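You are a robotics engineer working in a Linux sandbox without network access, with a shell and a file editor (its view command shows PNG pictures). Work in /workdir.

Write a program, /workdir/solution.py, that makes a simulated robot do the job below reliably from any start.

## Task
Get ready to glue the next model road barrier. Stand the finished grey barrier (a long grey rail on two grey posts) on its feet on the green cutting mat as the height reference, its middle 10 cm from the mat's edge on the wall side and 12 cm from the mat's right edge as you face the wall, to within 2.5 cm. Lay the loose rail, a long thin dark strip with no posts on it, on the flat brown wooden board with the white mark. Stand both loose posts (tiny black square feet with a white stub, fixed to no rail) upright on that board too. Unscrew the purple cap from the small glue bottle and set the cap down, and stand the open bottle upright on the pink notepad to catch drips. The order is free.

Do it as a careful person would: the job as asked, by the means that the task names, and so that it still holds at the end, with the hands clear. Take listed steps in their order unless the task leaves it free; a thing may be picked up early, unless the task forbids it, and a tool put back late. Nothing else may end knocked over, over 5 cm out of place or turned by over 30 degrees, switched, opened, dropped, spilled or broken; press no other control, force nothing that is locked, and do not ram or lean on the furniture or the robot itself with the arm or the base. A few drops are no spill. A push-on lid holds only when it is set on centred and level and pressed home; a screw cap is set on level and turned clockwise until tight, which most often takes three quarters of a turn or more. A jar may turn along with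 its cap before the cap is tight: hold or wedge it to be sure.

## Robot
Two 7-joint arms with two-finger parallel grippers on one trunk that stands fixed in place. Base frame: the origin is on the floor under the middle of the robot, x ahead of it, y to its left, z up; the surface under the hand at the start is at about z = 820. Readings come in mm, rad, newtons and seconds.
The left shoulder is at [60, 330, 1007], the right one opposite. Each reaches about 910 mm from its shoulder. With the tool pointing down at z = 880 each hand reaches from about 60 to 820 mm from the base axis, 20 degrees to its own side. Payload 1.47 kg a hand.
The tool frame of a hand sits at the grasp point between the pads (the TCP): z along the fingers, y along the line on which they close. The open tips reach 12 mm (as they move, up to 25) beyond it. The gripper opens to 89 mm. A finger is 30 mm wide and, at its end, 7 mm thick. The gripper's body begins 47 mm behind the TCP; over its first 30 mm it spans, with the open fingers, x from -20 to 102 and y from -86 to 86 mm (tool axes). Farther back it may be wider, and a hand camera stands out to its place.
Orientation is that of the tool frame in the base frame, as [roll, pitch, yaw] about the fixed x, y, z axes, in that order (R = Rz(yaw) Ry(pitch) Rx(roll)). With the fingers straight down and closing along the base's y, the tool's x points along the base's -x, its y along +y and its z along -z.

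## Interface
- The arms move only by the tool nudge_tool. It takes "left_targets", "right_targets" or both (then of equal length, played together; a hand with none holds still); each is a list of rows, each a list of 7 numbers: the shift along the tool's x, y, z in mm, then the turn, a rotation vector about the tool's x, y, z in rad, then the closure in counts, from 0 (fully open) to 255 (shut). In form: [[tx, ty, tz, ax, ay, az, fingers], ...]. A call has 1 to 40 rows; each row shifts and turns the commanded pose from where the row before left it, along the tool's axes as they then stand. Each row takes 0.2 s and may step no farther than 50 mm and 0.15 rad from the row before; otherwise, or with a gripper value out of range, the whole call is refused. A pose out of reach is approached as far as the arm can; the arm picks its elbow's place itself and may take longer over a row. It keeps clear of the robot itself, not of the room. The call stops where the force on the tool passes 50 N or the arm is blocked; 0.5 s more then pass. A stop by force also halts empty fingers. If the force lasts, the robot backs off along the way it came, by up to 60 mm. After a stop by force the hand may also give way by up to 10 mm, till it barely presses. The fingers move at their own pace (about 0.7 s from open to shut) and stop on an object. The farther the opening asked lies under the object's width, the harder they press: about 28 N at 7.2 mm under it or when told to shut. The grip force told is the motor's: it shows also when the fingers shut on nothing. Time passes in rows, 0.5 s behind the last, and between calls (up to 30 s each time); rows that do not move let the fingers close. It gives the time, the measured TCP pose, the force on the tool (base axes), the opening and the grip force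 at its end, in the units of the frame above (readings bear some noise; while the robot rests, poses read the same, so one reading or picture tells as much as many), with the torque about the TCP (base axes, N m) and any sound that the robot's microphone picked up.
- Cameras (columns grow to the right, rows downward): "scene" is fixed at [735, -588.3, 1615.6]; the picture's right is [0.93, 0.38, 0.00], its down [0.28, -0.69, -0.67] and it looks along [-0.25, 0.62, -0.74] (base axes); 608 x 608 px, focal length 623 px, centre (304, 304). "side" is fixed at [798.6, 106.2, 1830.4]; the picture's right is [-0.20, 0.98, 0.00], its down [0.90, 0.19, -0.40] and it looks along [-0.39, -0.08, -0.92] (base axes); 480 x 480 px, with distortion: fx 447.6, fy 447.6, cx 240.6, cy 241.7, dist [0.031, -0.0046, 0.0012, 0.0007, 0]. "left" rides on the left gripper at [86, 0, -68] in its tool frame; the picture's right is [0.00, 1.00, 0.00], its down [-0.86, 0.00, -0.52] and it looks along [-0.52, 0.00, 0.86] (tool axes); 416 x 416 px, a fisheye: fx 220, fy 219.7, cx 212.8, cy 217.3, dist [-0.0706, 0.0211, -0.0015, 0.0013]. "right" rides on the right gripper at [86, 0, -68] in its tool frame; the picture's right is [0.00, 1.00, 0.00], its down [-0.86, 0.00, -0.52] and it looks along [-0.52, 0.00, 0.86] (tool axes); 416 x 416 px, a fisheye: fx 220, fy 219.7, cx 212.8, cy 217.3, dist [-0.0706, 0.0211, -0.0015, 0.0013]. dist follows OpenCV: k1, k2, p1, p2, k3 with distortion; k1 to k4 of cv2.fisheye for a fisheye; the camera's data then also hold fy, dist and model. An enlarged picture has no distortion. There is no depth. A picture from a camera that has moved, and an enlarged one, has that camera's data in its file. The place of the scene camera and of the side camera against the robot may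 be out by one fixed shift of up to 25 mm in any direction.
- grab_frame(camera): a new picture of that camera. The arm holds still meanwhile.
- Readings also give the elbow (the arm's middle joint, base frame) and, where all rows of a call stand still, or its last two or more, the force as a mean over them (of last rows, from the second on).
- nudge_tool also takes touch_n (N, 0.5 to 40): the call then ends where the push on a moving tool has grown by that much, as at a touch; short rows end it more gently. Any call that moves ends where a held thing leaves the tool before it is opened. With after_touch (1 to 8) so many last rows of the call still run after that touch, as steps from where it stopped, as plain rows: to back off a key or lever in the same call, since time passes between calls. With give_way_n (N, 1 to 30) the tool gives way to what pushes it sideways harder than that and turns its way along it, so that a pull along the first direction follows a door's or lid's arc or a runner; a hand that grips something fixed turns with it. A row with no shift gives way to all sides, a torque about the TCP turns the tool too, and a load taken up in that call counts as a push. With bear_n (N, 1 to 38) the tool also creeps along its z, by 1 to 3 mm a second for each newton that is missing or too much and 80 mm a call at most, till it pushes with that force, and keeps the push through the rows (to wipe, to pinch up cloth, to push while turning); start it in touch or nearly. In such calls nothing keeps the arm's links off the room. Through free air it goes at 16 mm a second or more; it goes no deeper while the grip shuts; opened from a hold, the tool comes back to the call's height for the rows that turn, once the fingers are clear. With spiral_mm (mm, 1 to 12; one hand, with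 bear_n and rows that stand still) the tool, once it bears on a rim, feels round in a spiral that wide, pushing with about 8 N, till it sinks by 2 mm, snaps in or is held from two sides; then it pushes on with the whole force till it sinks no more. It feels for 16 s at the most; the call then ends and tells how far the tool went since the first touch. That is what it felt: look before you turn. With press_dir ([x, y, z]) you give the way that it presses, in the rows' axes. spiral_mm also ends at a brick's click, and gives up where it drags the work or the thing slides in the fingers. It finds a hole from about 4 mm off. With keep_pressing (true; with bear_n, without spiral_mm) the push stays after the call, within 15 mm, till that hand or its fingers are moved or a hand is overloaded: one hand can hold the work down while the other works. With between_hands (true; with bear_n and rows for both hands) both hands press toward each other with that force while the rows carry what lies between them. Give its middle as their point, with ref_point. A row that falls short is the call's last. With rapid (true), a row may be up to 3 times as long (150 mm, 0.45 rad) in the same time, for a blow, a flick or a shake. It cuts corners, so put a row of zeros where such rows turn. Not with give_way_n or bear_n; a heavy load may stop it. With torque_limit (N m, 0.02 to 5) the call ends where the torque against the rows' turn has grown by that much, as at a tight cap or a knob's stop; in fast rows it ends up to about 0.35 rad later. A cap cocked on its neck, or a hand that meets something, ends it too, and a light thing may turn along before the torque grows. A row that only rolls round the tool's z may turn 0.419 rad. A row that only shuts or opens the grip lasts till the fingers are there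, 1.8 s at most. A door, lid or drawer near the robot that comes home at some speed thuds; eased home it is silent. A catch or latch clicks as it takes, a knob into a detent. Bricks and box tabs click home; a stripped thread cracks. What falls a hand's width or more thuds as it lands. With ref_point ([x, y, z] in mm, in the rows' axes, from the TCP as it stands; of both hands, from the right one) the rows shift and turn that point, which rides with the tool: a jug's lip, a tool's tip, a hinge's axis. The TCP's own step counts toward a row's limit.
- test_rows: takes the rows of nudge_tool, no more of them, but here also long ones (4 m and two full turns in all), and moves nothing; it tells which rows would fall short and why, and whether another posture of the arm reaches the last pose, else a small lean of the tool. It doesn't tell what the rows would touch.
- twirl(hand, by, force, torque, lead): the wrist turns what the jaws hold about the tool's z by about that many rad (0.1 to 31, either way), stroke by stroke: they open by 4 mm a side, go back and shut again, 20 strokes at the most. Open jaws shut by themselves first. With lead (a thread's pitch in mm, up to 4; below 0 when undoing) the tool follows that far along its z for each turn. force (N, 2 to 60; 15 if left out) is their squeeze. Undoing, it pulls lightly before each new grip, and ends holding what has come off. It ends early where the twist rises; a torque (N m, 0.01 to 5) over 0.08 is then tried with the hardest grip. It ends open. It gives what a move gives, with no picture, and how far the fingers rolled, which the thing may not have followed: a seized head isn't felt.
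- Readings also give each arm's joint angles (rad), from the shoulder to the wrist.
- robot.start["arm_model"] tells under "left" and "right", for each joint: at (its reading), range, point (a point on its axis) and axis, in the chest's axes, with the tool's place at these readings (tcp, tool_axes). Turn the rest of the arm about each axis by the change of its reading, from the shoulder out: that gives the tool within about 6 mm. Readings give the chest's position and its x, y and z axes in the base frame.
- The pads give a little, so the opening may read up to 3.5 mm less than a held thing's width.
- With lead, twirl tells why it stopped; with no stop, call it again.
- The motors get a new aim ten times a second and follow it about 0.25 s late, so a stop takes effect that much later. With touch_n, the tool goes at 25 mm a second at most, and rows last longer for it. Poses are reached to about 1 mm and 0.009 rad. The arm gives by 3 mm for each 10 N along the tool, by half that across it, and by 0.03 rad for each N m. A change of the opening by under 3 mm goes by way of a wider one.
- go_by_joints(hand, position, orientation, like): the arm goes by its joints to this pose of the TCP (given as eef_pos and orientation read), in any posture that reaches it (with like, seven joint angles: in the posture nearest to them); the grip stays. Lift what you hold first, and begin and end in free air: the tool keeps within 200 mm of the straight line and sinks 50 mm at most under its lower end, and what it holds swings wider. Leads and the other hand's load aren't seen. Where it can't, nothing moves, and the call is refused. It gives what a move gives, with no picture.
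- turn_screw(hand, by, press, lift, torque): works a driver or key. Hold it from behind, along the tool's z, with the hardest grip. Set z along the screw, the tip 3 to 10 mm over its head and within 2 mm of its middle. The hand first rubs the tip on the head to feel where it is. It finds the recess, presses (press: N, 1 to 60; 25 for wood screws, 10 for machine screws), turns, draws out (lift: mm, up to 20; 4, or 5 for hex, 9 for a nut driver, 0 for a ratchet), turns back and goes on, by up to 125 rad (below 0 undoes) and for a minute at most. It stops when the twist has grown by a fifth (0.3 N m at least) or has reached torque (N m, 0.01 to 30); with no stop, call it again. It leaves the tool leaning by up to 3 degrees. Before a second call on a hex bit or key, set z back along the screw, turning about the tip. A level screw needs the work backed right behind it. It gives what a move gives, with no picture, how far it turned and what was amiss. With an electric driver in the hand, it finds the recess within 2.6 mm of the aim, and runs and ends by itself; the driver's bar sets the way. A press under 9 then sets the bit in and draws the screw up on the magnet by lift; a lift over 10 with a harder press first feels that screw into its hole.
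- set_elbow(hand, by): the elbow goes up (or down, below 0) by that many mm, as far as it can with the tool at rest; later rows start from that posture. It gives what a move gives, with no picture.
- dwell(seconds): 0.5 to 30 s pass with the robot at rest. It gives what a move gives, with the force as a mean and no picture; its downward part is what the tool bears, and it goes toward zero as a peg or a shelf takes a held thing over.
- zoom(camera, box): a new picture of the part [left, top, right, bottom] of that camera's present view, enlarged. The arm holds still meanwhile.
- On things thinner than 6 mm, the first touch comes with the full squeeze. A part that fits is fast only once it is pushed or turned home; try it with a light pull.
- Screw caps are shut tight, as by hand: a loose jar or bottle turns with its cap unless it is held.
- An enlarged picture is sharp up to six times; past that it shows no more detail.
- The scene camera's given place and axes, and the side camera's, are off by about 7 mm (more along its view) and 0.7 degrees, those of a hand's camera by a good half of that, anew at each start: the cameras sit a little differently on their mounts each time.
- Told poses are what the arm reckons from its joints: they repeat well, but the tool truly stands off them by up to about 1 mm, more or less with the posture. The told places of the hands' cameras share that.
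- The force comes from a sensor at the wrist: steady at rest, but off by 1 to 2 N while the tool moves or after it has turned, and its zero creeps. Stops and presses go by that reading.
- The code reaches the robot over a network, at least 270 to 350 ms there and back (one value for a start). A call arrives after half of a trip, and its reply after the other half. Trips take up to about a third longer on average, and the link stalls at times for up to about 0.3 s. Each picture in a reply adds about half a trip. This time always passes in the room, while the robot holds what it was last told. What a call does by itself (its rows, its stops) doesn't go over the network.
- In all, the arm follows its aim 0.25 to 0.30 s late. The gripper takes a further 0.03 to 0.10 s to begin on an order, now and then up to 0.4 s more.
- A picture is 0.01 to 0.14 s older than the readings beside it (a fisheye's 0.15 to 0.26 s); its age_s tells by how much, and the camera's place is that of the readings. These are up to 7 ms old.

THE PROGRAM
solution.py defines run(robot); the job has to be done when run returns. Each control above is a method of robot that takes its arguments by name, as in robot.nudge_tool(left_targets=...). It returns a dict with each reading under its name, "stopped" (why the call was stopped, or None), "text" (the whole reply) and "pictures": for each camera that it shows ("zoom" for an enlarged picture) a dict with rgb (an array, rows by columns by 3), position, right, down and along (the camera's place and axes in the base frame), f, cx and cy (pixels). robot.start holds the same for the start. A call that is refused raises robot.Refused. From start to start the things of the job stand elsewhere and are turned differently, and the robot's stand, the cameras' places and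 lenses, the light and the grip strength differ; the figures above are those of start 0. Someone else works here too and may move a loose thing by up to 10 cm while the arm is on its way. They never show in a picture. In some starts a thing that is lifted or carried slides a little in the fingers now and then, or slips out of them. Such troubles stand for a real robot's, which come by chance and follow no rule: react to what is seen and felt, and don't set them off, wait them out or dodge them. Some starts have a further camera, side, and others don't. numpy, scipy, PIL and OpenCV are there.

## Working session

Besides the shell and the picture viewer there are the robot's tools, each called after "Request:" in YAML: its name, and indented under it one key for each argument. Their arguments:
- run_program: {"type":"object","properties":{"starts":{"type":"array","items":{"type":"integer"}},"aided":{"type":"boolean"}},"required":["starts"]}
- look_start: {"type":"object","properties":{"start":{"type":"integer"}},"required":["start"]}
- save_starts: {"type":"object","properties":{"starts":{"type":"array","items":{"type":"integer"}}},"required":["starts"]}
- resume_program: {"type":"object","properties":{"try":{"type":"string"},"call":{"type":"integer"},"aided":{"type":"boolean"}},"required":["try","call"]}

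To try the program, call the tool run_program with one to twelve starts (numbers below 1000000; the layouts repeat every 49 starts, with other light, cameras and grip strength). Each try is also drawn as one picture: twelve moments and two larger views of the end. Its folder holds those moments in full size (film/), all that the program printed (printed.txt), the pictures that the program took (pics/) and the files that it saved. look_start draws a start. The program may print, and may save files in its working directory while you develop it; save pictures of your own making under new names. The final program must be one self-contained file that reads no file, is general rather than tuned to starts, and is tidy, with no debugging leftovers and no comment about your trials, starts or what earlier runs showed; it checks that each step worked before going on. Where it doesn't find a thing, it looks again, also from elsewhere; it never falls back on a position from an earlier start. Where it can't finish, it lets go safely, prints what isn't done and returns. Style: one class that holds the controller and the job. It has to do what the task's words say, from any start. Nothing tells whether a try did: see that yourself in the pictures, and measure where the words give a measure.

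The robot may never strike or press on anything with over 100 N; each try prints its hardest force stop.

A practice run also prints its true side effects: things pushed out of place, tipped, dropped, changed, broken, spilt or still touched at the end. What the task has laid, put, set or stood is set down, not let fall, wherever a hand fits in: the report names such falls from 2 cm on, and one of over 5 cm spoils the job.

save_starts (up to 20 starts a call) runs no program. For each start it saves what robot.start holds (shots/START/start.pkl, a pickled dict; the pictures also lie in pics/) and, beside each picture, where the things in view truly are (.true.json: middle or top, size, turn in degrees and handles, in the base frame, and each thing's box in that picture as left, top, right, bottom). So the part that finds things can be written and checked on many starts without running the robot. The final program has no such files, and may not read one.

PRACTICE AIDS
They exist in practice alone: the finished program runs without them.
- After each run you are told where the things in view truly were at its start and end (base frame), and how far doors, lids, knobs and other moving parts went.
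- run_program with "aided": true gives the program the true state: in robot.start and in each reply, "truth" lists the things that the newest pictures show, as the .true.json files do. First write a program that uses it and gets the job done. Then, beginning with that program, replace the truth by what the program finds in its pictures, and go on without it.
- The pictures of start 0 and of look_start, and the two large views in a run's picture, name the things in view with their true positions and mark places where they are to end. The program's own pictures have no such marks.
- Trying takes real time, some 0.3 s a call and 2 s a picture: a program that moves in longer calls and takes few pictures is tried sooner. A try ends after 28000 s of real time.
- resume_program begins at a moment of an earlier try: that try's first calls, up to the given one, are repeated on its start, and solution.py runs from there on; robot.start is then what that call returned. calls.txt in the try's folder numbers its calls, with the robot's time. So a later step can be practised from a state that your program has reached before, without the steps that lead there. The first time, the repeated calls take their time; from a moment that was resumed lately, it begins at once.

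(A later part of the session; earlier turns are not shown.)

```bash
cd /workdir && ls && wc -l main.py && sed -n 1,420p main.py
```

```text
base.py
c1.py
cands
d1.py
dev.py
drop.py
e1.py
e2.py
e3.py
e4.py
e5.py
e6.py
e7.py
e8.py
e9.py
ed.py
f1.py
g.py
g2.py
h.py
kin.py
main.py
mont.py
my
o1.py
o2.py
off.py
p1.py
p2.py
p3.py
p4.py
p5.py
p6.py
p7.py
p8.py
pics
q.py
runs
shots
solution.py
st1.py
start0
t1.py
t2.py
t3.py
t4.py
t5.py
t6.py
t7.py
t8.py
tab.py
v.py
v2.py
v3.py
w.py
1186 main.py
"""Lay out the parts for gluing a model road barrier and open the glue bottle.

Lengths are in mm and angles in degrees, in the base frame. A hand's pose is
[x, y, z, facing, tilt]: the pinch point between the finger ends, the heading of the hand's camera
side, and how far the fingers lean from straight down toward that heading. A thing's place is
[x, y, z, yaw], with z at its foot.
"""
from contextlib import suppress
from functools import lru_cache
from itertools import product
from types import SimpleNamespace

import cv2
import numpy as np
from scipy import ndimage, optimize
from scipy.spatial.transform import Rotation

TABLE = 820.0
TRAVEL = 1000.0
SHOULDER = {"left": np.array([60.0, 330.0, 1007.0]), "right": np.array([60.0, -330.0, 1007.0])}
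OTHER = {"left": "right", "right": "left"}
REACH = 632.0                             # from the shoulder to where the wrist bends
PINCH = 14.0                              # from the TCP to the pinch point
TIP = 11.0                                # from the pinch point to the nearly shut finger ends
LENS = np.array([86.0, 0.0, -82.0])       # a hand's camera, from the pinch point in tool axes
WIDE = 89.0
SKIM_GAP = 8.0                            # under a carried thing, till it has to rise over something
CARRY_GAP = 20.0                          # from then on; it allows for some sliding in the fingers
CAP_SEAT, CAP_PINCH = 56.0, 76.0          # the cap's rim, and where it is gripped, over the bottle's foot
WORKPLACE = (430.0, -80.0)                # both hands work well together here
PARK = {"left": [400, 400, 1030, 0, 10], "right": [400, -400, 1030, 0, 10]}
PARK_JOINTS = np.array([0.2, -0.65, -0.3, 2.4, -0.2, 1.2, 0.0])
SURVEYS = ({"left": [[480, 150, 1020, -90, 10], [620, 120, 1020, -20, 15], [420, 240, 1020, 10, 10]],
            "right": [[460, -190, 1020, 90, 10], [680, -130, 1020, 10, 15], [420, -360, 1020, -10, 10]]},
           {"left": [[330, 60, 1000, -45, 10], [520, 400, 1020, 20, 10]],
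            "right": [[330, -170, 1000, 45, 10], [520, -300, 1000, 0, 10], [380, -500, 1020, -30, 10]]})

VIEW_F, VIEW_C = 260.0, 370               # focal length and centre of a straight-down view
CELL = 4.0                                # of the height map
GRID = np.stack(np.meshgrid(np.arange(100, 1100, CELL), np.arange(-800, 700, CELL), indexing="ij"), -1)


def heading(angle):
    return np.array([np.cos(np.radians(angle)), np.sin(np.radians(angle))])


def box(xs, ys, zs):
    return np.array(list(product(xs, ys, zs)), float)


def slab(length, width, low, high, x=0.0, y=0.0):
    return box((x - length / 2, x + length / 2), (y - width / 2, y + width / 2), (low, high))


def drum(radius, low, high, top_radius=None):
    turn = np.linspace(0, 2 * np.pi, 16, endpoint=False)
    return np.vstack([np.c_[r * np.cos(turn), r * np.sin(turn), np.full(16, z)]
                      for r, z in ((radius, low), (top_radius or radius, high))])


def model(colour, symmetry, least_score, *parts):
    """Convex parts whose outline shows in one colour channel and repeats every `symmetry` degrees."""
    points = np.vstack(parts)
    return SimpleNamespace(colour=colour, symmetry=symmetry, least_score=least_score, parts=parts,
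                           radius=np.hypot(points[:, 0], points[:, 1]).max(), height=points[:, 2].max())


def fallen(shape, angle):
    """The model of a thing that has toppled by an angle, turned so that its top points along x."""
    parts = [Rotation.from_euler("xz", [angle, 90], degrees=True).apply(part) for part in shape.parts]
    origin = [0.4 * shape.height, 0, np.vstack(parts)[:, 2].min()]
    return model(shape.colour, 360, shape.least_score, *[part - origin for part in parts])


def grasps(opening, widths, clearances, turn, tilts, xs=(0,), ys=(0,)):
    """Poses of a hand in a thing's frame, with the finger ends a clearance above its foot, and their costs."""
    options = [(np.array([x, y, clearance + heading(abs(tilt)) @ [TIP, 15], facing, tilt]),
                60 * clearances.index(clearance) + (tilt + abs(x)) / 2)
               for clearance, tilt, x, y, facing in product(clearances, tilts, xs, ys, range(0, 360, turn))]
    return SimpleNamespace(opening=opening, widths=widths, options=options)


BOTTLE_BODY = (drum(13.5, 3, 49), drum(13.5, 49, 56, 8))
MODELS = {
    "mat": model("green", 180, 0.6, slab(450, 300, 0, 3)),
    "board": model("brown", 180, 0.45, slab(250, 100, 0, 9)),
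    "pad": model("pink", 90, 0.75, slab(76, 76, 0, 10)),
    "barrier": model("grey", 360, 0.7, slab(210, 3, 8, 19, y=-7),
                     *[slab(20, 20, 0, 3, x) for x in (-70, 70)], *[slab(5.5, 11, 3, 19, x) for x in (-70, 70)]),
    "rail": model("grey or blue", 180, 0.7, slab(210, 10, 0, 3)),
    "post": model("neutral", 90, 0.7, slab(20, 20, 0, 3), slab(7, 7, 3, 18)),
    "bottle": model("glue", 0, 0.7, *BOTTLE_BODY, drum(10, 56, 88)),
    "open bottle": model("glue", 0, 0.6, *BOTTLE_BODY, drum(7, 56, 65), drum(4, 65, 85, 1.5)),
    "cap": model("purple", 0, 0.7, drum(10, 0, 32)),
}
FALLEN = {"fallen " + kind: fallen(MODELS[kind], angle)
          for kind, angle in (("barrier", 95), ("post", 110), ("bottle", 90), ("open bottle", 90))}
MODELS.update(FALLEN)
GRASPS = {
    "barrier": grasps(20, (0.5, 7), (3.5, 10.5), 180, (0, 15, 25, 35, 45), xs=(0, -40, 40), ys=(-7,)),
    "rail": grasps(22, (6, 12), (-4, 0), 180, (15,), xs=(0, -65, 65, -90, 90)),
    "post": grasps(26, (2, 13), (5.5, 10.5), 90, (0, 15)),
    "bottle": grasps(45, (22, 30), (28,), 30, (0, 20)),
    "open bottle": grasps(45, (22, 30), (28,), 30, (0, 20)),
    "cap": grasps(34, (16, 23), (8,), 30, (0, 20)),
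    "fallen barrier": grasps(34, (16, 23), (5,), 180, (-25,), ys=(-70, 70)),
    "fallen post": grasps(34, (3, 23), (1.5,), 180, (-25,), xs=(2,)),
    "fallen bottle": grasps(45, (22, 30), (1.5,), 180, (-25,)),
    "fallen open bottle": grasps(45, (22, 30), (1.5,), 180, (-25,)),
}
RIGHTING = np.array([0, 0, 0, 0, 90])     # the change of a hand's pose that stands a fallen thing up
SURFACES = ("mat", "board", "pad")
DESTINATIONS = {"barrier": "mat", "cap": None, "bottle": "pad", "rail": "board",
                "first post": "board", "second post": "board"}


def bearing(vector):
    return np.degrees(np.arctan2(vector[1], vector[0]))


def wrapped(angle, period=360):
    return (angle + period / 2) % period - period / 2


def apart(a, b):
    return float(np.hypot(a[0] - b[0], a[1] - b[1]))


def placed(points, at):
    """Points of a thing or hand, turned and shifted to the place `at` (or to each of many)."""
    points, at = np.asarray(points, float), np.asarray(at, float)[..., None, :]
    cos, sin = np.cos(np.radians(at[..., 3])), np.sin(np.radians(at[..., 3]))
    x, y, z = points.T
    return np.stack([at[..., 0] + cos * x - sin * y, at[..., 1] + sin * x + cos * y, at[..., 2] + z], -1)


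def raised(pose, by):
    return np.asarray(pose, float) + [0, 0, by, 0, 0]


def tool_axes(facing, tilt):
    return Rotation.from_euler("yz", [-tilt, facing], degrees=True).as_matrix() * [1, -1, -1]


def hand_boxes(opening):
    """Fingers, links, body, camera and wrist as boxes about the pinch point, in tool axes."""
    y = opening / 2
    tip = np.sqrt(55 ** 2 - (y - 8.9) ** 2) - 55 + TIP
    finger = [box((-15, 15), (y, y + 7), (tip - 16, tip)), box((-15, 15), (y, y + 14), (tip - 36, tip - 16)),
              box((-16, 16), (min(y, 20), y + 24), (tip - 68, tip - 36)),
              box((-8, 8), (y, y + 46), (tip - 100, tip - 68))]
    return finger + [part * [1, -1, 1] for part in finger] + [
        box((-23, 23), (-50, 50), (-90, -61)), box((-34, 34), (-50, 50), (-155, -90)),
        box((-55, -33), (-21, 21), (-139, -97)), box((76, 109), (-12, 12), (-110, -76)),
        box((-42, 42), (-42, 42), (-310, -155))]


def filled(part, spacing=6.0):
    """Points all through a part's bounding box."""
    return box(*[np.linspace(a, b, int((b - a) / spacing) + 2) for a, b in zip(part.min(0), part.max(0))])


@lru_cache
def hand_points(tilt, opening):
    """The underside of a hand that faces along x, as points about its pinch point."""
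    points = np.vstack([filled(part, 4) for part in hand_boxes(opening)]) @ tool_axes(0, tilt).T
    points = points[np.argsort(points[:, 2])]
    return points[np.unique(np.rint(points[:, :2] / CELL), axis=0, return_index=True)[1]]


def laden_points(kind, grasp):
    """The same for a hand together with the thing that it holds."""
    load = np.vstack([filled(part) for part in MODELS[kind].parts]) - grasp[:3]
    hand = np.maximum(hand_points(round(grasp[4]), GRASPS[kind].opening), [-np.inf, -np.inf, -grasp[2]])
    return np.vstack([hand, placed(load, [0, 0, 0, -grasp[3]])])


def hand_pose(hand, grasp, at):
    """The pose of a hand that has this grasp on a thing at this place."""
    point = placed([grasp[:3]], at)[0]
    outward = bearing(point - SHOULDER[hand])
    return np.r_[point, outward + wrapped(at[3] + grasp[3] - outward), grasp[4]]


def load_place(grasp, pose):
    """The place of a thing that a hand in this pose has this grasp on."""
    yaw = pose[3] - grasp[3]
    return np.r_[placed([-grasp[:3]], [*pose[:3], yaw])[0], yaw]


def lift_needed(points, pose, heights):
    """How far a hand's points must rise from this pose (or each of many) to clear the heights."""
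    points = placed(points, pose)
    return (heights[cells(points)] - points[..., 2]).max(-1)


def cells(points):
    index = np.rint((np.asarray(points)[..., :2] - GRID[0, 0]) / CELL).astype(int)
    return index[..., 0].clip(0, GRID.shape[0] - 1), index[..., 1].clip(0, GRID.shape[1] - 1)


def grown(image, radius):
    size = 2 * int(round(radius)) + 1
    return cv2.dilate(image, cv2.getStructuringElement(cv2.MORPH_ELLIPSE, (size, size)))


def distinct(sightings):
    """The sightings, best first, without those that repeat a better one."""
    ranked = sorted(sightings, key=lambda thing: -thing.score)
    return [thing for i, thing in enumerate(ranked)
            if all(apart(thing.at, other.at) > 18 or abs(thing.at[2] - other.at[2]) > 12 for other in ranked[:i])]


def darkening(cut):
    """By what share each point of a cut through a picture is darker than both sides of it."""
    return 1 - cut / (np.minimum(np.maximum.accumulate(cut), np.maximum.accumulate(cut[::-1])[::-1]) + 1e-3)


def ramp(value, zero, one):
    return np.clip((value - zero) / (one - zero), 0, 1)


class GluingSetup:
    """The controller and the job. A step that goes wrong raises RuntimeError and is tried anew."""

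    def __init__(self, robot):
        self.robot = robot
        self.state = robot.start
        self.troubles = (RuntimeError, robot.Refused)
        self.pose = {}
        self.axes = {}
        self.opening = {hand: WIDE for hand in SHOULDER}
        self.held = {}
        self.lens_error = {hand: np.zeros(6) for hand in SHOULDER}
        self.things = {}
        self.sighted = set()              # seen since a hand last went for anything
        self.tried = []                   # the poses in which a hand has gone for anything
        self.clutter = np.full(GRID.shape[:2], TABLE, np.float32)
        self.on_table = np.zeros(GRID.shape[:2], bool)
        for hand in SHOULDER:
            # A facing counts whole turns, so begin from the way in which the wrist is wound.
            arm = robot.start["arm_model"][hand]
            self.pose[hand] = np.array([0, 0, 0, np.degrees(arm["at"][6]) * np.sign(arm["axis"][6][2]), 0])
            self.read_pose(hand)

    # ------------------------------------------------------------------ motion

    def measured(self, hand):
        axes = Rotation.from_euler("xyz", self.state[hand + "_orientation"]).as_matrix()
        return self.state[hand + "_eef_pos"] + PINCH * axes[:, 2], axes

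    def read_pose(self, hand):
        """Take the measured pose for the commanded one."""
        point, axes = self.measured(hand)
        before = self.pose[hand][3]
        facing = before + wrapped(bearing(axes[:, 1]) + 90 - before)
        self.pose[hand] = np.r_[point, facing, np.degrees(np.arctan2(axes[2, 0], -axes[2, 2]))]
        self.axes[hand] = axes

    def closure(self, hand):
        return float(np.clip(255 - 2.87 * self.opening[hand], 0, 255))

    def width(self, hand):
        return self.state[hand + "_grip_width"]

    def move(self, hand, *waypoints, step=36.0, turn=7.5, touch=None):
        """Go through the poses, `step` mm and `turn` degrees a row at most. True if a touch ended it."""
        pose, axes, rows = self.pose[hand], self.axes[hand], []
        for goal in np.array(waypoints, float):
            count = max(1, np.linalg.norm((goal - pose)[:3]) / step, np.linalg.norm((goal - pose)[3:]) / turn)
            for on_line in np.linspace(pose, goal, int(np.ceil(count)) + 1)[1:]:
                after = self.within_reach(hand, on_line)
                turned = tool_axes(*after[3:])
                shift = (after - pose)[:3] - PINCH * (turned - axes)[:, 2]
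                rows.append(np.r_[axes.T @ shift, Rotation.from_matrix(axes.T @ turned).as_rotvec(),
                                  self.closure(hand)].tolist())
                pose, axes = after, turned
        options = {"touch_n": touch} if touch else {}
        self.pose[hand] = (self.pose[hand] + pose) / 2
        for first in range(0, len(rows), 40):
            self.state = self.robot.nudge_tool(**{hand + "_targets": rows[first:first + 40]}, **options)
            if self.state["stopped"]:
                self.read_pose(hand)
                if touch and "as was asked" in self.state["stopped"]:
                    return True
                raise RuntimeError(self.state["stopped"])
        self.pose[hand], self.axes[hand] = pose, axes
        if np.linalg.norm(self.measured(hand)[0] - pose[:3]) > 8:
            self.read_pose(hand)
            raise RuntimeError(f"the {hand} hand fell short of its aim")
        return False

    def grip(self, hand, opening):
        self.opening[hand] = opening
        self.state = self.robot.nudge_tool(**{hand + "_targets": [[0] * 6 + [self.closure(hand)]] * 2})
        return self.width(hand)

    def rise(self, hand):
        if self.pose[hand][2] < TRAVEL - 1:
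            self.move(hand, raised(self.pose[hand], TRAVEL - self.pose[hand][2]))

    def fly(self, hand, pose):
        """Take the empty hand, open, to a pose over the top of everything; park the other one first."""
        self.park(OTHER[hand])
        start, end = self.pose[hand].copy(), self.within_reach(hand, pose)
        heights = self.height_map(margin=30)
        safe = max(at[2] + lift_needed(hand_points(round(at[4], -1), WIDE), at, heights)
                   for at in np.linspace(start, end, 15))
        start[2], end[2] = np.maximum([start[2], end[2]], min(safe + 25, TRAVEL + 20))
        self.opening[hand] = WIDE
        self.move(hand, start, end, pose)
        self.raise_elbow(hand)

    def raise_elbow(self, hand):
        """Keep the elbow up, where the arm reaches farthest and stays well clear of the bench."""
        elbow = self.state[hand + "_elbow"] - SHOULDER[hand]
        wrist = self.wrist(hand, self.pose[hand])
        if abs(elbow[:2] @ heading(bearing(wrist) + 90)) > 120:
            self.state = self.robot.set_elbow(hand=hand, by=250)

    def park(self, hand):
        """Take a hand to its own side of the bench."""
        if apart(self.pose[hand], PARK[hand]) > 5:
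            self.rise(hand)
            self.move(hand, PARK[hand])
            if np.abs(self.state[hand + "_joint angles"] - PARK_JOINTS).max() > 1.6 and not self.held:
                self.unwind(hand)

    def unwind(self, hand):
        """Park a hand that is in free air by way of its joints, in the posture that leaves them the most play."""
        axes = tool_axes(*PARK[hand][3:])
        with suppress(self.robot.Refused):
            self.state = self.robot.go_by_joints(
                hand=hand, position=(PARK[hand][:3] - PINCH * axes[:, 2]).tolist(),
                orientation=Rotation.from_matrix(axes).as_euler("xyz").tolist(), like=PARK_JOINTS.tolist())
            self.pose[hand] = np.array(PARK[hand], float)
            self.read_pose(hand)

    @staticmethod
    def wrist(hand, pose):
        """Where the wrist is, from the shoulder."""
        return pose[:3] - 261 * tool_axes(*pose[3:])[:, 2] - SHOULDER[hand]

    def within_reach(self, hand, pose):
        """The pose, drawn in toward the shoulder as far as need be."""
        pose = np.array(pose, float)
        while self.stretch(hand, pose) > REACH:
            pose[:2] -= 5 * heading(bearing(pose[:3] - SHOULDER[hand]))
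        return pose

    def stretch(self, hand, pose):
        along, wrist = tool_axes(*pose[3:])[:, 2], self.wrist(hand, pose)
        return np.hypot(np.linalg.norm(np.cross(wrist, along)) - 76, wrist @ along)

    def reaches(self, hand, pose):
        return 200 < self.stretch(hand, pose) < REACH and abs(pose[3] - bearing(self.wrist(hand, pose))) < 140

    def feel_down(self, hand, lowest):
        """Lower the hand till it or its load rests on something, felt twice over. False if nothing was met."""
        met = np.inf
        while self.move(hand, raised(self.pose[hand], lowest - self.pose[hand][2]), step=1.0, touch=2.5):
            if self.pose[hand][2] > met - 0.6:
                return True
            met = self.pose[hand][2]
        return met < np.inf

    # ------------------------------------------------------------------ pictures

    def snapshot(self, hand, picture=None):
        if picture is None:
            picture = self.robot.grab_frame(camera=hand)["pictures"][hand]
        point, axes = self.measured(hand)
        own = [point + filled(part, 10) @ axes.T for part in hand_boxes(self.width(hand))[:10]]
        if hand in self.held:
            load = self.things[self.held[hand].name]
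            own += [placed(filled(part, 10), load.at) for part in MODELS[load.kind].parts]
        return SimpleNamespace(hand=hand, picture=picture, own=own)

    @staticmethod
    def camera(shot, error):
        """Place and axes (as columns) of a picture's camera, given its error on the mount."""
        axes = np.array([shot.picture[key] for key in ("right", "down", "along")]).T
        return shot.picture["position"] + axes @ error[:3], axes @ Rotation.from_rotvec(error[3:]).as_matrix()

    @staticmethod
    def lens_pixels(picture, rays):
        """Where rays, given in the camera's axes, fall in its fisheye picture."""
        off_axis = np.maximum(np.hypot(rays[..., 0], rays[..., 1]), 1e-9)
        angle = np.arctan2(off_axis, rays[..., 2])
        scale = angle * np.polyval([*picture["dist"][::-1], 1], np.minimum(angle, 1.4) ** 2) / off_axis
        return (rays[..., :2] * scale[..., None] * [picture["f"], picture["fy"]]
                + [picture["cx"] - 0.5, picture["cy"] - 0.5]).astype(np.float32)

    def view(self, shot):
        """A hand's picture as if taken straight down, with a one-byte channel for each colour sought."""
        picture = shot.picture
        eye, axes = self.camera(shot, self.lens_error[shot.hand])
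        usable = np.ones(picture["rgb"].shape[:2], np.uint8)
        for part in shot.own:
            outline = self.lens_pixels(picture, (part - eye) @ axes).astype(np.int32)
            cv2.fillConvexPoly(usable, cv2.convexHull(outline), 0)
        usable = 1 - grown(1 - usable, 8)
        rows, columns = np.mgrid[-VIEW_C:VIEW_C, -VIEW_C:VIEW_C].astype(np.float32)
        rays = np.stack([columns, rows, np.full_like(rows, -VIEW_F)], -1) @ axes.astype(np.float32)
        source = np.vstack([self.lens_pixels(picture, strip) for strip in np.array_split(rays, 10)])
        within_lens = rays[..., 2] > 0.47 * np.linalg.norm(rays, axis=2)
        seen = grown(1 - (cv2.remap(usable, source, None, cv2.INTER_NEAREST) & within_lens), 3) == 0
        rgb = cv2.remap(np.ascontiguousarray(picture["rgb"]), source, None, cv2.INTER_CUBIC).astype(np.float32)

        # The bench's wood sets the white balance and the brightness.
        r, g, b = np.moveaxis(rgb, 2, 0)
        wood = seen & (g < 0.9 * r) & (g > 0.68 * r) & (b < 0.78 * g) & (b > 0.55 * g) & (r > 70)
        if wood.sum() > 500:
            rgb *= [1, 0.8, 0.55] / np.percentile(rgb[wood], 80, axis=0)
        else:
            rgb /= 190
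        r, g, b = np.moveaxis(rgb, 2, 0)
        value = rgb.max(2)
        chroma = value - rgb.min(2)
        level = value + 0.05
```

```bash
cd /workdir && sed -n 420,800p main.py
```

```text
        level = value + 0.05
        lit = [ramp((np.minimum(r, b) - g) / level, 0.02, 0.16), ramp(g, 0.8, 0.65), ramp(b / (r + 0.02), 0.3, 0.45)]
        shaded = [ramp((r - g) / level, 0.32, 0.4), ramp(b / (g + 0.02), 0.6, 0.75), ramp(b / level, 0.22, 0.3),
                  ramp(r, 0.14, 0.2), ramp(g, 0.33, 0.25)]
        purple = grown(np.maximum(np.min(lit, 0), np.min(shaded, 0)), 1)
        white = np.min([ramp(chroma / level, 0.36, 0.22), ramp(value, 0.45, 0.65),
                        ramp((r - g) / level, 0.24, 0.16)], 0)
        broad = np.ones((int(36 * VIEW_F / (eye[2] - TABLE)) | 1,) * 2, np.uint8)      # as the floor, unlike a part
        neutral = cv2.morphologyEx(ramp(chroma, 0.42, 0.08), cv2.MORPH_TOPHAT, broad)
        wooden = (seen & (g < 0.92 * r) & (b < 0.85 * g) & (r > 0.25)).astype(np.float32)
        around = cv2.blur(r * wooden, (41, 41)) / (cv2.blur(wooden, (41, 41)) + 1e-3)
        grey = np.minimum(neutral, ramp(value, 1.0, 0.6))
        channels = {
            "green": ramp((g - r) / level, -0.15, 0.3),
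            "brown": np.where(wooden > 0, ramp(r / (around + 1e-3), 1.15, 0.85), 0.4),
            "pink": np.minimum(ramp((b - g) / level, -0.2, 0.05), ramp((r - np.maximum(g, b)) / level, 0.05, 0.12)),
            "neutral": neutral,
            "grey": grey,
            "grey or blue": np.maximum(grey, ramp((b - np.maximum(r, g)) / level, 0.05, 0.25)),
            "purple": purple,
            "glue": np.minimum(purple + white, 1),
            "white": white,
        }
        channels = {colour: (255 * image).astype(np.uint8) for colour, image in channels.items()}
        return SimpleNamespace(shot=shot, eye=eye, seen=seen, rgb=rgb, channels=channels)

    @staticmethod
    def pixels(view, points):
        offset = points - view.eye
        return VIEW_C + VIEW_F * offset[..., :2] / np.maximum(-offset[..., 2:], 20)

    def sample(self, view, image, points):
        """The image's values at those of the points that the view shows, and which those are."""
        column, row = np.rint(self.pixels(view, points)).astype(int).clip(0, 2 * VIEW_C - 1).T
        shown = view.seen[row, column] & (np.minimum(row, column) > 0) & (np.maximum(row, column) < 2 * VIEW_C - 1)
        return image[row[shown], column[shown]], shown

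    # ------------------------------------------------------------------ finding things

    def silhouette(self, view, kind, at, scale=1.0):
        """A thing's outline in a view, the band in which it is compared, and their top left pixel."""
        outlines = [scale * self.pixels(view, placed(part, at)) for part in MODELS[kind].parts]
        rim = int(np.clip((18 if kind == "mat" else 6) * scale * VIEW_F / max(view.eye[2] - at[2], 20), 3, 18))
        corner = np.floor(np.vstack(outlines).min(0)).astype(int) - rim - 1
        size = np.ceil(np.vstack(outlines).max(0)).astype(int) + rim + 2 - corner
        image = np.zeros(size[::-1], np.uint8)
        for outline in outlines:
            cv2.fillConvexPoly(image, cv2.convexHull(((outline - corner) * 16).astype(np.int32)), 255, cv2.LINE_AA, 4)
        band = cv2.morphologyEx(image, cv2.MORPH_GRADIENT, np.ones((2 * rim + 1,) * 2, np.uint8)) > 127
        return image, band, corner

    def agreement(self, view, kind, at):
        """Correlation of a thing's outline with a view, and the share of the outline in sight."""
        image, band, corner = self.silhouette(view, kind, at)
        low, high = corner.clip(0, 2 * VIEW_C), (corner + image.shape[::-1]).clip(0, 2 * VIEW_C)
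        if (high <= low).any():
            return 0.0, 0.0
        window = np.s_[low[1]:high[1], low[0]:high[0]]
        inner = np.s_[low[1] - corner[1]:high[1] - corner[1], low[0] - corner[0]:high[0] - corner[0]]
        shown = band[inner] & view.seen[window]
        if shown.sum() < 30:
            return 0.0, 0.0
        drawn, found = image[inner][shown] / 255, view.channels[MODELS[kind].colour][window][shown] / 255
        covariance = np.mean((drawn - drawn.mean()) * found)
        return covariance / np.sqrt((drawn.var() + 1e-3) * (found.var() + 4e-3)), shown.sum() / band.sum()

    def fit(self, views, kind, at, stride=3.0):
        """Refine a thing's place till its outline agrees best with the views."""
        shape = MODELS[kind]
        at = np.array(at, float)
        moves = [[1, 0, 0, 0], [0, 1, 0, 0]]
        if shape.symmetry:
            moves.append([0, 0, 0, np.degrees(1 / shape.radius)])
        if kind == "rail" and len(views) > 1:
            moves.append([0, 0, 1, 0])
        moves = np.array(moves, float)

        def misfit(amounts):
            if np.abs(amounts).max() > 25:
                return 1.0
            scores, shares = np.array([self.agreement(view, kind, at + amounts @ moves) for view in views]).T
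            return -(scores @ shares) / (shares.sum() + 1e-6)

        simplex = stride * np.vstack([np.zeros(len(moves)), np.eye(len(moves))])
        best = optimize.minimize(misfit, simplex[0], method="Nelder-Mead",
                                 options={"initial_simplex": simplex, "xatol": 0.15, "fatol": 2e-3, "maxfev": 160})
        at += best.x @ moves
        share = max(self.agreement(view, kind, at)[1] for view in views)
        return SimpleNamespace(kind=kind, at=at, score=-best.fun, share=share)

    def guesses(self, view, kind, near=None, count=5):
        """Rough places of a kind of thing, from sliding and turning its outline over a view."""
        shape = MODELS[kind]
        foot = TABLE if near is None else near[2]
        depth = view.eye[2] - foot
        scale = min(1.0, depth / VIEW_F / max(shape.radius / 42, 1.5))
        colour = {"glue": "purple", "neutral": "grey"}.get(shape.colour, shape.colour)
        image = np.where(view.seen, view.channels[colour] / 255, 0.3).astype(np.float32)
        image = cv2.resize(image, None, fx=scale, fy=scale, interpolation=cv2.INTER_AREA)
        best, best_yaw = np.zeros_like(image), np.zeros_like(image)
        for yaw in range(0, max(shape.symmetry, 1), 3 if shape.radius > 80 else 15):
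            drawn, band, corner = self.silhouette(view, kind, [*view.eye[:2], foot, yaw], scale)
            kernel = (band * (drawn - drawn[band].mean())).astype(np.float32)
            anchor = tuple(int(round(scale * VIEW_C - c)) for c in corner)
            response = cv2.filter2D(image, -1, 2 * kernel / np.abs(kernel).sum(), anchor=anchor)
            best_yaw[response > best] = yaw
            best = np.maximum(best, response)
        peaks = np.argwhere((best == ndimage.maximum_filter(best, 11)) & (best > 0.15))
        levels = [part[:, 2].mean() for part in shape.parts[::2]] if colour == "purple" else [0.0]
        props = np.array([0.0, 15.0, 30.0] if kind == "rail" else [0.0])
        places = []
        for row, column in sorted(peaks, key=lambda peak: -best[tuple(peak)]):
            slope = ((np.array([column, row]) + 0.5) / scale - 0.5 - VIEW_C) / VIEW_F
            spot = view.eye[:2] + slope * depth
            ground = TABLE if kind in SURFACES else self.ground(spot)
            for level, z in product(levels, ground + props):
                at = np.r_[view.eye[:2] + slope * (view.eye[2] - z - level), z, best_yaw[row, column]]
                in_reach = min(apart(at, shoulder) for shoulder in SHOULDER.values()) < 900
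                if in_reach and (near is None or apart(at, near) < 140):
                    places.append(at)
        return places[:count * len(levels) * len(props)]

    def genuine(self, view, thing):
        """Tell a thing from others of like outline by its colours and by what adjoins it."""
        def values(image, xs, ys, z, turn=0):
            return self.sample(view, image, placed(box(xs, ys, [z]), thing.at + [0, 0, 0, turn]))[0]

        def painted(ys, z):
            _, green, blue = values(view.rgb, np.r_[-100:101:2], ys, z).T
            return (blue > 1.2 * green + 0.02).sum() > 0.1 * len(blue)

        if thing.kind == "board":
            face = values(view.rgb, np.r_[-115:116:10], np.r_[-40:41:10], 9)
            mark = values(view.channels["white"], np.r_[-10:11:2], np.r_[-10:11:2], 9)
            wooden = (face[:, 2] < 0.68 * face[:, 0]).sum() > 0.6 * len(face)
            return wooden and (len(mark) < 90 or mark.mean() > 64)
        if thing.kind.endswith("bottle"):
            x, _, z = MODELS[thing.kind].parts[2].mean(0)
            neck = values(view.channels["purple"], x + np.r_[-3:4], np.r_[-3:4], z)
            return ((neck > 127).sum() > 0.5 * len(neck)) != ("open" in thing.kind)
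        if thing.kind == "barrier":
            feet = values(view.rgb, np.r_[-78:-61:2, 62:79:2], np.r_[-2:9:2], 3)
            grey = (feet.min(1) > np.maximum(0.14, 0.6 * feet.max(1))) & (feet.min(1) < 0.7)
            return grey.sum() > 0.25 * len(feet) and not painted([-8, -7, -6], 14)
        if thing.kind == "rail":
            cuts = [values(view.rgb[..., 0], x + np.r_[-7:8], np.r_[-12:13], 2) for x in range(-90, 91, 15)]
            cuts = [cut.reshape(15, 25).mean(0) for cut in cuts if len(cut) == 15 * 25]
            widths = sorted(darkening(cut).sum() for cut in cuts if min(cut[0], cut[-1]) > 0.5)
            even = len(widths) > 3 and widths[1] > 0.62 * np.median(widths)
            # Its blue side can only show once it has been handled.
            return even and ("rail" in self.things or not painted([-4, -2, 0, 2, 4], 2))
        if thing.kind == "post":
            around = values(view.rgb, np.r_[-30:31:4], np.r_[-30:31:4], 0)
            shade = view.rgb[..., around.sum(0).argmax()]
            for turn in (0, 90):
                cuts = [values(shade, [x], np.r_[-20:21], 13, turn) for x in (-28, -24, -20, 20, 24, 28)]
                if sum(len(cut) > 0 and darkening(cut).max() < 0.2 for cut in cuts) < 2:
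                    return False
            foot = values(view.rgb[..., 0], np.r_[-9:10], np.r_[-9:10], 3)
            stub = values(view.rgb, np.r_[-5:6], np.r_[-5:6], 19)
            return (foot < 0.5).sum() > 0.2 * len(foot) and stub.min(1).max(initial=0) > 0.55
        return True

    def credible(self, view, thing, least_share):
        return thing.score > MODELS[thing.kind].least_score and thing.share > least_share and self.genuine(view, thing)

    def detect(self, view, kind, least_share, near=None):
        """The things of a kind that a view shows, best first."""
        starts = self.guesses(view, kind, near, 2 if kind in SURFACES else 8 if kind == "post" else 4)
        found = [self.fit([view], kind, at) for at in starts + ([] if near is None else [near])]
        return distinct(thing for thing in found if self.credible(view, thing, least_share))

    # ------------------------------------------------------------------ the bench as known

    @staticmethod
    def covers(surface, point, margin=0.0):
        """Whether the point lies over a flat thing, at least `margin` from its edges."""
        local = placed([[*(point[:2] - surface.at[:2]), 0]], [0, 0, 0, -surface.at[3]])[0]
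        return (np.abs(local[:2]) < MODELS[surface.kind].parts[0].max(0)[:2] - margin).all()

    def ground(self, point):
        return TABLE + max((MODELS[name].height for name in SURFACES
                            if name in self.things and self.covers(self.things[name], point)), default=0)

    def vacant(self, name, at):
        """Whether a thing can be at this place, with nothing else known to stand there."""
        others = [thing for other, thing in self.things.items() if other != name and other not in SURFACES]
        around = np.linalg.norm(GRID - at[:2], axis=2) < 6
        return name in SURFACES or (np.maximum(self.clutter, self.relief(others))[around] > at[2] + 6).mean() < 0.3

    def gather(self, views, kind):
        """The things of a kind that the views agree on, best first."""
        sightings = [thing for view in views for thing in self.detect(view, kind, 0.5 if kind == "mat" else 0.7)]
        tried, found = [], []
        for sighting in sorted(sightings, key=lambda thing: -thing.score * thing.share):
            if all(np.linalg.norm(sighting.at[:3] - at[:3]) > 8 for at in tried):
                tried.append(sighting.at)
                witnesses = sorted((view for view in views if self.agreement(view, kind, sighting.at)[1] > 0.45),
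                                   key=lambda view: np.linalg.norm(view.eye - sighting.at[:3]))[:3]
                thing = self.fit(witnesses, kind, sighting.at)
                fits = [self.fit([view], kind, thing.at, 1.5) for view in witnesses]
                votes = [seen.score - 0.3 * (not self.genuine(view, seen)) - 0.02 * max(apart(seen.at, thing.at) - 5, 0)
                         for view, seen in zip(witnesses, fits)]
                thing.score = (sum(votes) + 0.3) / (len(votes) + 0.5)
                if thing.score > MODELS[kind].least_score - 0.05:
                    found.append(thing)
        return distinct(found)

    def mat_edges(self, view, mat):
        """Points on the mat's edges in a view: the ray to each, the edge's turn and its distance from the middle."""
        length, depth, _ = MODELS["mat"].parts[0].max(0)
        greenness = view.rgb[..., 1] - view.rgb[..., 0]
        edges = []
        for turn, distance, span in ((0, length, depth), (90, depth, length), (180, length, depth), (270, depth, length)):
            for along in np.arange(25 - span, span - 20, 12):
                line = placed(box(distance + np.r_[-25:25:0.5], [along], [2]), mat.at + [0, 0, 0, turn])
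                values, shown = self.sample(view, greenness, line)
                if shown.all() and values[:10].mean() > 0.1 and values[-10:].mean() < -0.05:
                    point = line[ndimage.gaussian_filter1d(values, 4, order=1).argmin()]
                    edges.append([*(point - view.eye), turn, distance])
        return np.reshape(edges, (-1, 5))

    def calibrate(self, views):
        """Solve for how each hand's camera sits on its mount, so that all views of the mat's edges agree."""
        mats = distinct(mat for view in views for mat in self.detect(view, "mat", 0.6))
        if not mats:
            return
        mat = mats[0]
        edges = [self.mat_edges(view, mat) for view in views]
        doubt = np.tile([4.0, 4.0, 4.0, 0.007, 0.007, 0.007], 2)

        def errors(unknown):
            return dict(zip(SHOULDER, (unknown[:12] * doubt).reshape(2, 6)))

        def residuals(unknown):
            middle, yaw, fringe = mat.at[:2] + unknown[12:14], mat.at[3] + unknown[14], unknown[15]
            misses = [unknown[:12], 0.01 * unknown[12:]]
            for view, seen in zip(views, edges):
                eye, axes = self.camera(view.shot, errors(unknown)[view.shot.hand])
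                rays = seen[:, :3] @ self.camera(view.shot, self.lens_error[view.shot.hand])[1] @ axes.T
                points = eye[:2] + rays[:, :2] * (TABLE + 2 - eye[2]) / rays[:, 2:] - middle
                miss = (points * heading(yaw + seen[:, 3]).T).sum(1) - seen[:, 4]
                misses.append(miss * 300 / np.linalg.norm(rays, axis=1) - fringe)
            return np.concatenate(misses)

        self.lens_error = errors(optimize.least_squares(residuals, np.zeros(16), loss="soft_l1", f_scale=0.7).x)

    def chart(self, views):
        """Bound the height of all other things: a point is free if some view sees bare surface through it."""
        bare = []
        for view in views:
            r, g, b = np.moveaxis(cv2.GaussianBlur(view.rgb, (0, 0), 1.0), 2, 0)
            rough = cv2.blur(np.abs(view.rgb[..., 0] - cv2.blur(view.rgb[..., 0], (5, 5))), (5, 5)) > 0.035
            rough = grown(1 - grown(1 - rough.astype(np.uint8), 7), 9) > 0
            wood = (r > 0.55) & (np.abs(g - 0.79 * r) < 0.07 * r) & (np.abs(b - 0.53 * r) < 0.11 * r) & ~rough
            mat = (cv2.blur(view.channels["green"], (5, 5)) > 153) & (g > 0.4) & (g < 0.95) & (b < 1.12 * g)
            mat |= (grown(mat.astype(np.uint8), 4) & grown(wood.astype(np.uint8), 4)) > 0
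            bare.append(grown(cv2.medianBlur(1 - (wood | mat).astype(np.uint8), 3), 2) == 0)
        heights = np.full(GRID.shape[:2], TABLE, np.float32)
        solid = np.ones(heights.shape, bool)
        levels = (0, 8, 14, 20, 27, 35, 45, 60, 80, 105, 135, 170)
        for level, above in zip(levels, levels[1:]):
            points = np.c_[GRID[solid], np.full(solid.sum(), TABLE + level)]
            free = np.zeros(len(points), bool)
            for view, image in zip(views, bare):
                through, shown = self.sample(view, image, points)
                free[shown] |= through
            solid[solid] = ~free
            if level == 0:
                labels, _ = ndimage.label(ndimage.binary_opening(~solid, iterations=2))
                bench = np.argwhere(labels == 1 + np.bincount(labels.ravel(), minlength=2)[1:].argmax())
                self.on_table = cv2.fillConvexPoly(np.zeros(solid.shape, np.uint8),
                                                   cv2.convexHull(bench[:, ::-1].astype(np.int32)), 1) > 0
                solid &= ndimage.binary_erosion(self.on_table, iterations=2)
            heights[solid] = TABLE + above
        for thing in self.things.values():
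            if thing.kind != "mat":
                heights[grown(self.relief([thing]), 3 + MODELS[thing.kind].height // 50) > TABLE] = TABLE
        self.clutter = heights

    @staticmethod
    def relief(things):
        heights = np.full(GRID.shape[:2], TABLE, np.float32)
        for thing in things:
            for part in MODELS[thing.kind].parts:
                outline = (placed(part, thing.at)[:, 1::-1] - GRID[0, 0, ::-1]) / CELL
                mask = cv2.fillConvexPoly(np.zeros(heights.shape, np.uint8),
                                          cv2.convexHull((outline * 16).astype(np.int32)), 1, cv2.LINE_8, 4) > 0
                heights[mask] = np.maximum(heights[mask], thing.at[2] + part[:, 2].max())
        return heights

    def height_map(self, margin, without=()):
        """Heights of all that is on the bench, and of a hand that holds it there, widened by a margin."""
        things = [thing for name, thing in self.things.items() if name not in without]
        heights = np.maximum(self.clutter, self.relief(things))
        for hand, load in self.held.items():
            if load.name not in without:
                body = np.vstack([filled(part, 3) for part in hand_boxes(self.width(hand))])
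                body = self.pose[hand][:3] + body @ self.axes[hand].T
                np.maximum.at(heights, cells(body), body[:, 2])
        return grown(heights, margin / CELL)

    # ------------------------------------------------------------------ looking

    def nearer_hand(self, at):
        return min(SHOULDER, key=lambda hand: apart(at, SHOULDER[hand]) + 0.3 * apart(at, self.pose[hand]))

    def hover(self, hand, spot, height, turn=0):
        """Bring a hand's camera over a spot, or as near as the arm goes with ease."""
        outward = bearing(spot - SHOULDER[hand][:2])
        eye = SHOULDER[hand][:2] + min(apart(spot, SHOULDER[hand]), 760) * heading(outward)
        self.fly(hand, [*(eye - 60 * heading(outward + turn)), height, outward + turn, 15])

    def look_round(self, stations):
        shots = []
        for hand, poses in stations.items():
            self.park(OTHER[hand])
            self.rise(hand)
            self.opening[hand] = WIDE
            for pose in poses:
                self.move(hand, pose)
                shots.append(self.snapshot(hand))
        return shots

    def guises(self, name):
        """The kinds as which a thing may show: once known, it may have been opened or have toppled."""
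        noun = name.split()[-1]
        return [kind for kind in MODELS if kind.endswith(noun)] if name in self.things else [noun]

    def identify(self, views, name):
        """Pick a thing out from the views of the bench. False if they don't show it."""
        found = distinct(thing for kind in self.guises(name) for thing in self.gather(views, kind)
                         if self.vacant(name, thing.at))
        if found:
            self.things[name] = found[0]
        return bool(found)

    def survey(self):
        """Look the whole bench over, find the things and chart what else stands about."""
        shots = [self.snapshot(hand, self.robot.start["pictures"][hand]) for hand in SHOULDER]
        for stations in SURVEYS:
            shots += self.look_round(stations)
            self.calibrate([self.view(shot) for shot in shots])
            views = [self.view(shot) for shot in shots]
            sought = [name for name in (*SURFACES, *DESTINATIONS) if name not in (*self.things, "cap")]
            if all([self.identify(views, name) for name in sought]):
                break
        self.chart(views)

    def follow(self, view, name, least_share):
        """A known thing as a view shows it, where it was or else nearby; None if it is not to be seen."""
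        thing = self.things[name]
        least_score = MODELS[thing.kind].least_score
        there = self.fit([view], thing.kind, thing.at)
        unmoved = apart(there.at, thing.at) < 8 and there.share > least_share
        trust = unmoved * (there.score - 0.15 * (not self.genuine(view, there)))
        if trust > least_score + 0.15:
            return there
        kinds = self.guises(name) if view.eye[2] > TABLE + 200 else [thing.kind]      # a close view confuses them
        nearby = distinct(seen for kind in kinds for seen in self.detect(view, kind, max(least_share, 0.4), thing.at))
        for seen in nearby:
            if seen.score > trust + 0.05 and (apart(seen.at, thing.at) < 8 or self.vacant(name, seen.at)):
                return seen
        return there if unmoved and there.score > 0.75 * least_score else None

    def glance(self, hand, wanted, least_share=0.6):
        """Take a picture and follow the wanted thing, and any other that was moved. True if it was seen."""
        view = self.view(self.snapshot(hand))
        loads = [load.name for load in self.held.values()]
        self.sighted.discard(wanted)
        for name, thing in self.things.items():
            steep = apart(view.eye, thing.at) < 0.7 * (view.eye[2] - TABLE)
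            if name == wanted or name not in loads and steep and self.agreement(view, thing.kind, thing.at)[1] > 0.95:
                now = self.follow(view, name, least_share if name == wanted else 0.9)
                if now:
                    self.sighted.add(name)
                    if apart(now.at, thing.at) > 10 or now.kind != thing.kind or name == wanted and not loads:
                        thing.at, thing.kind = now.at, now.kind
        return wanted in self.sighted

    def gauge_rail(self):
```

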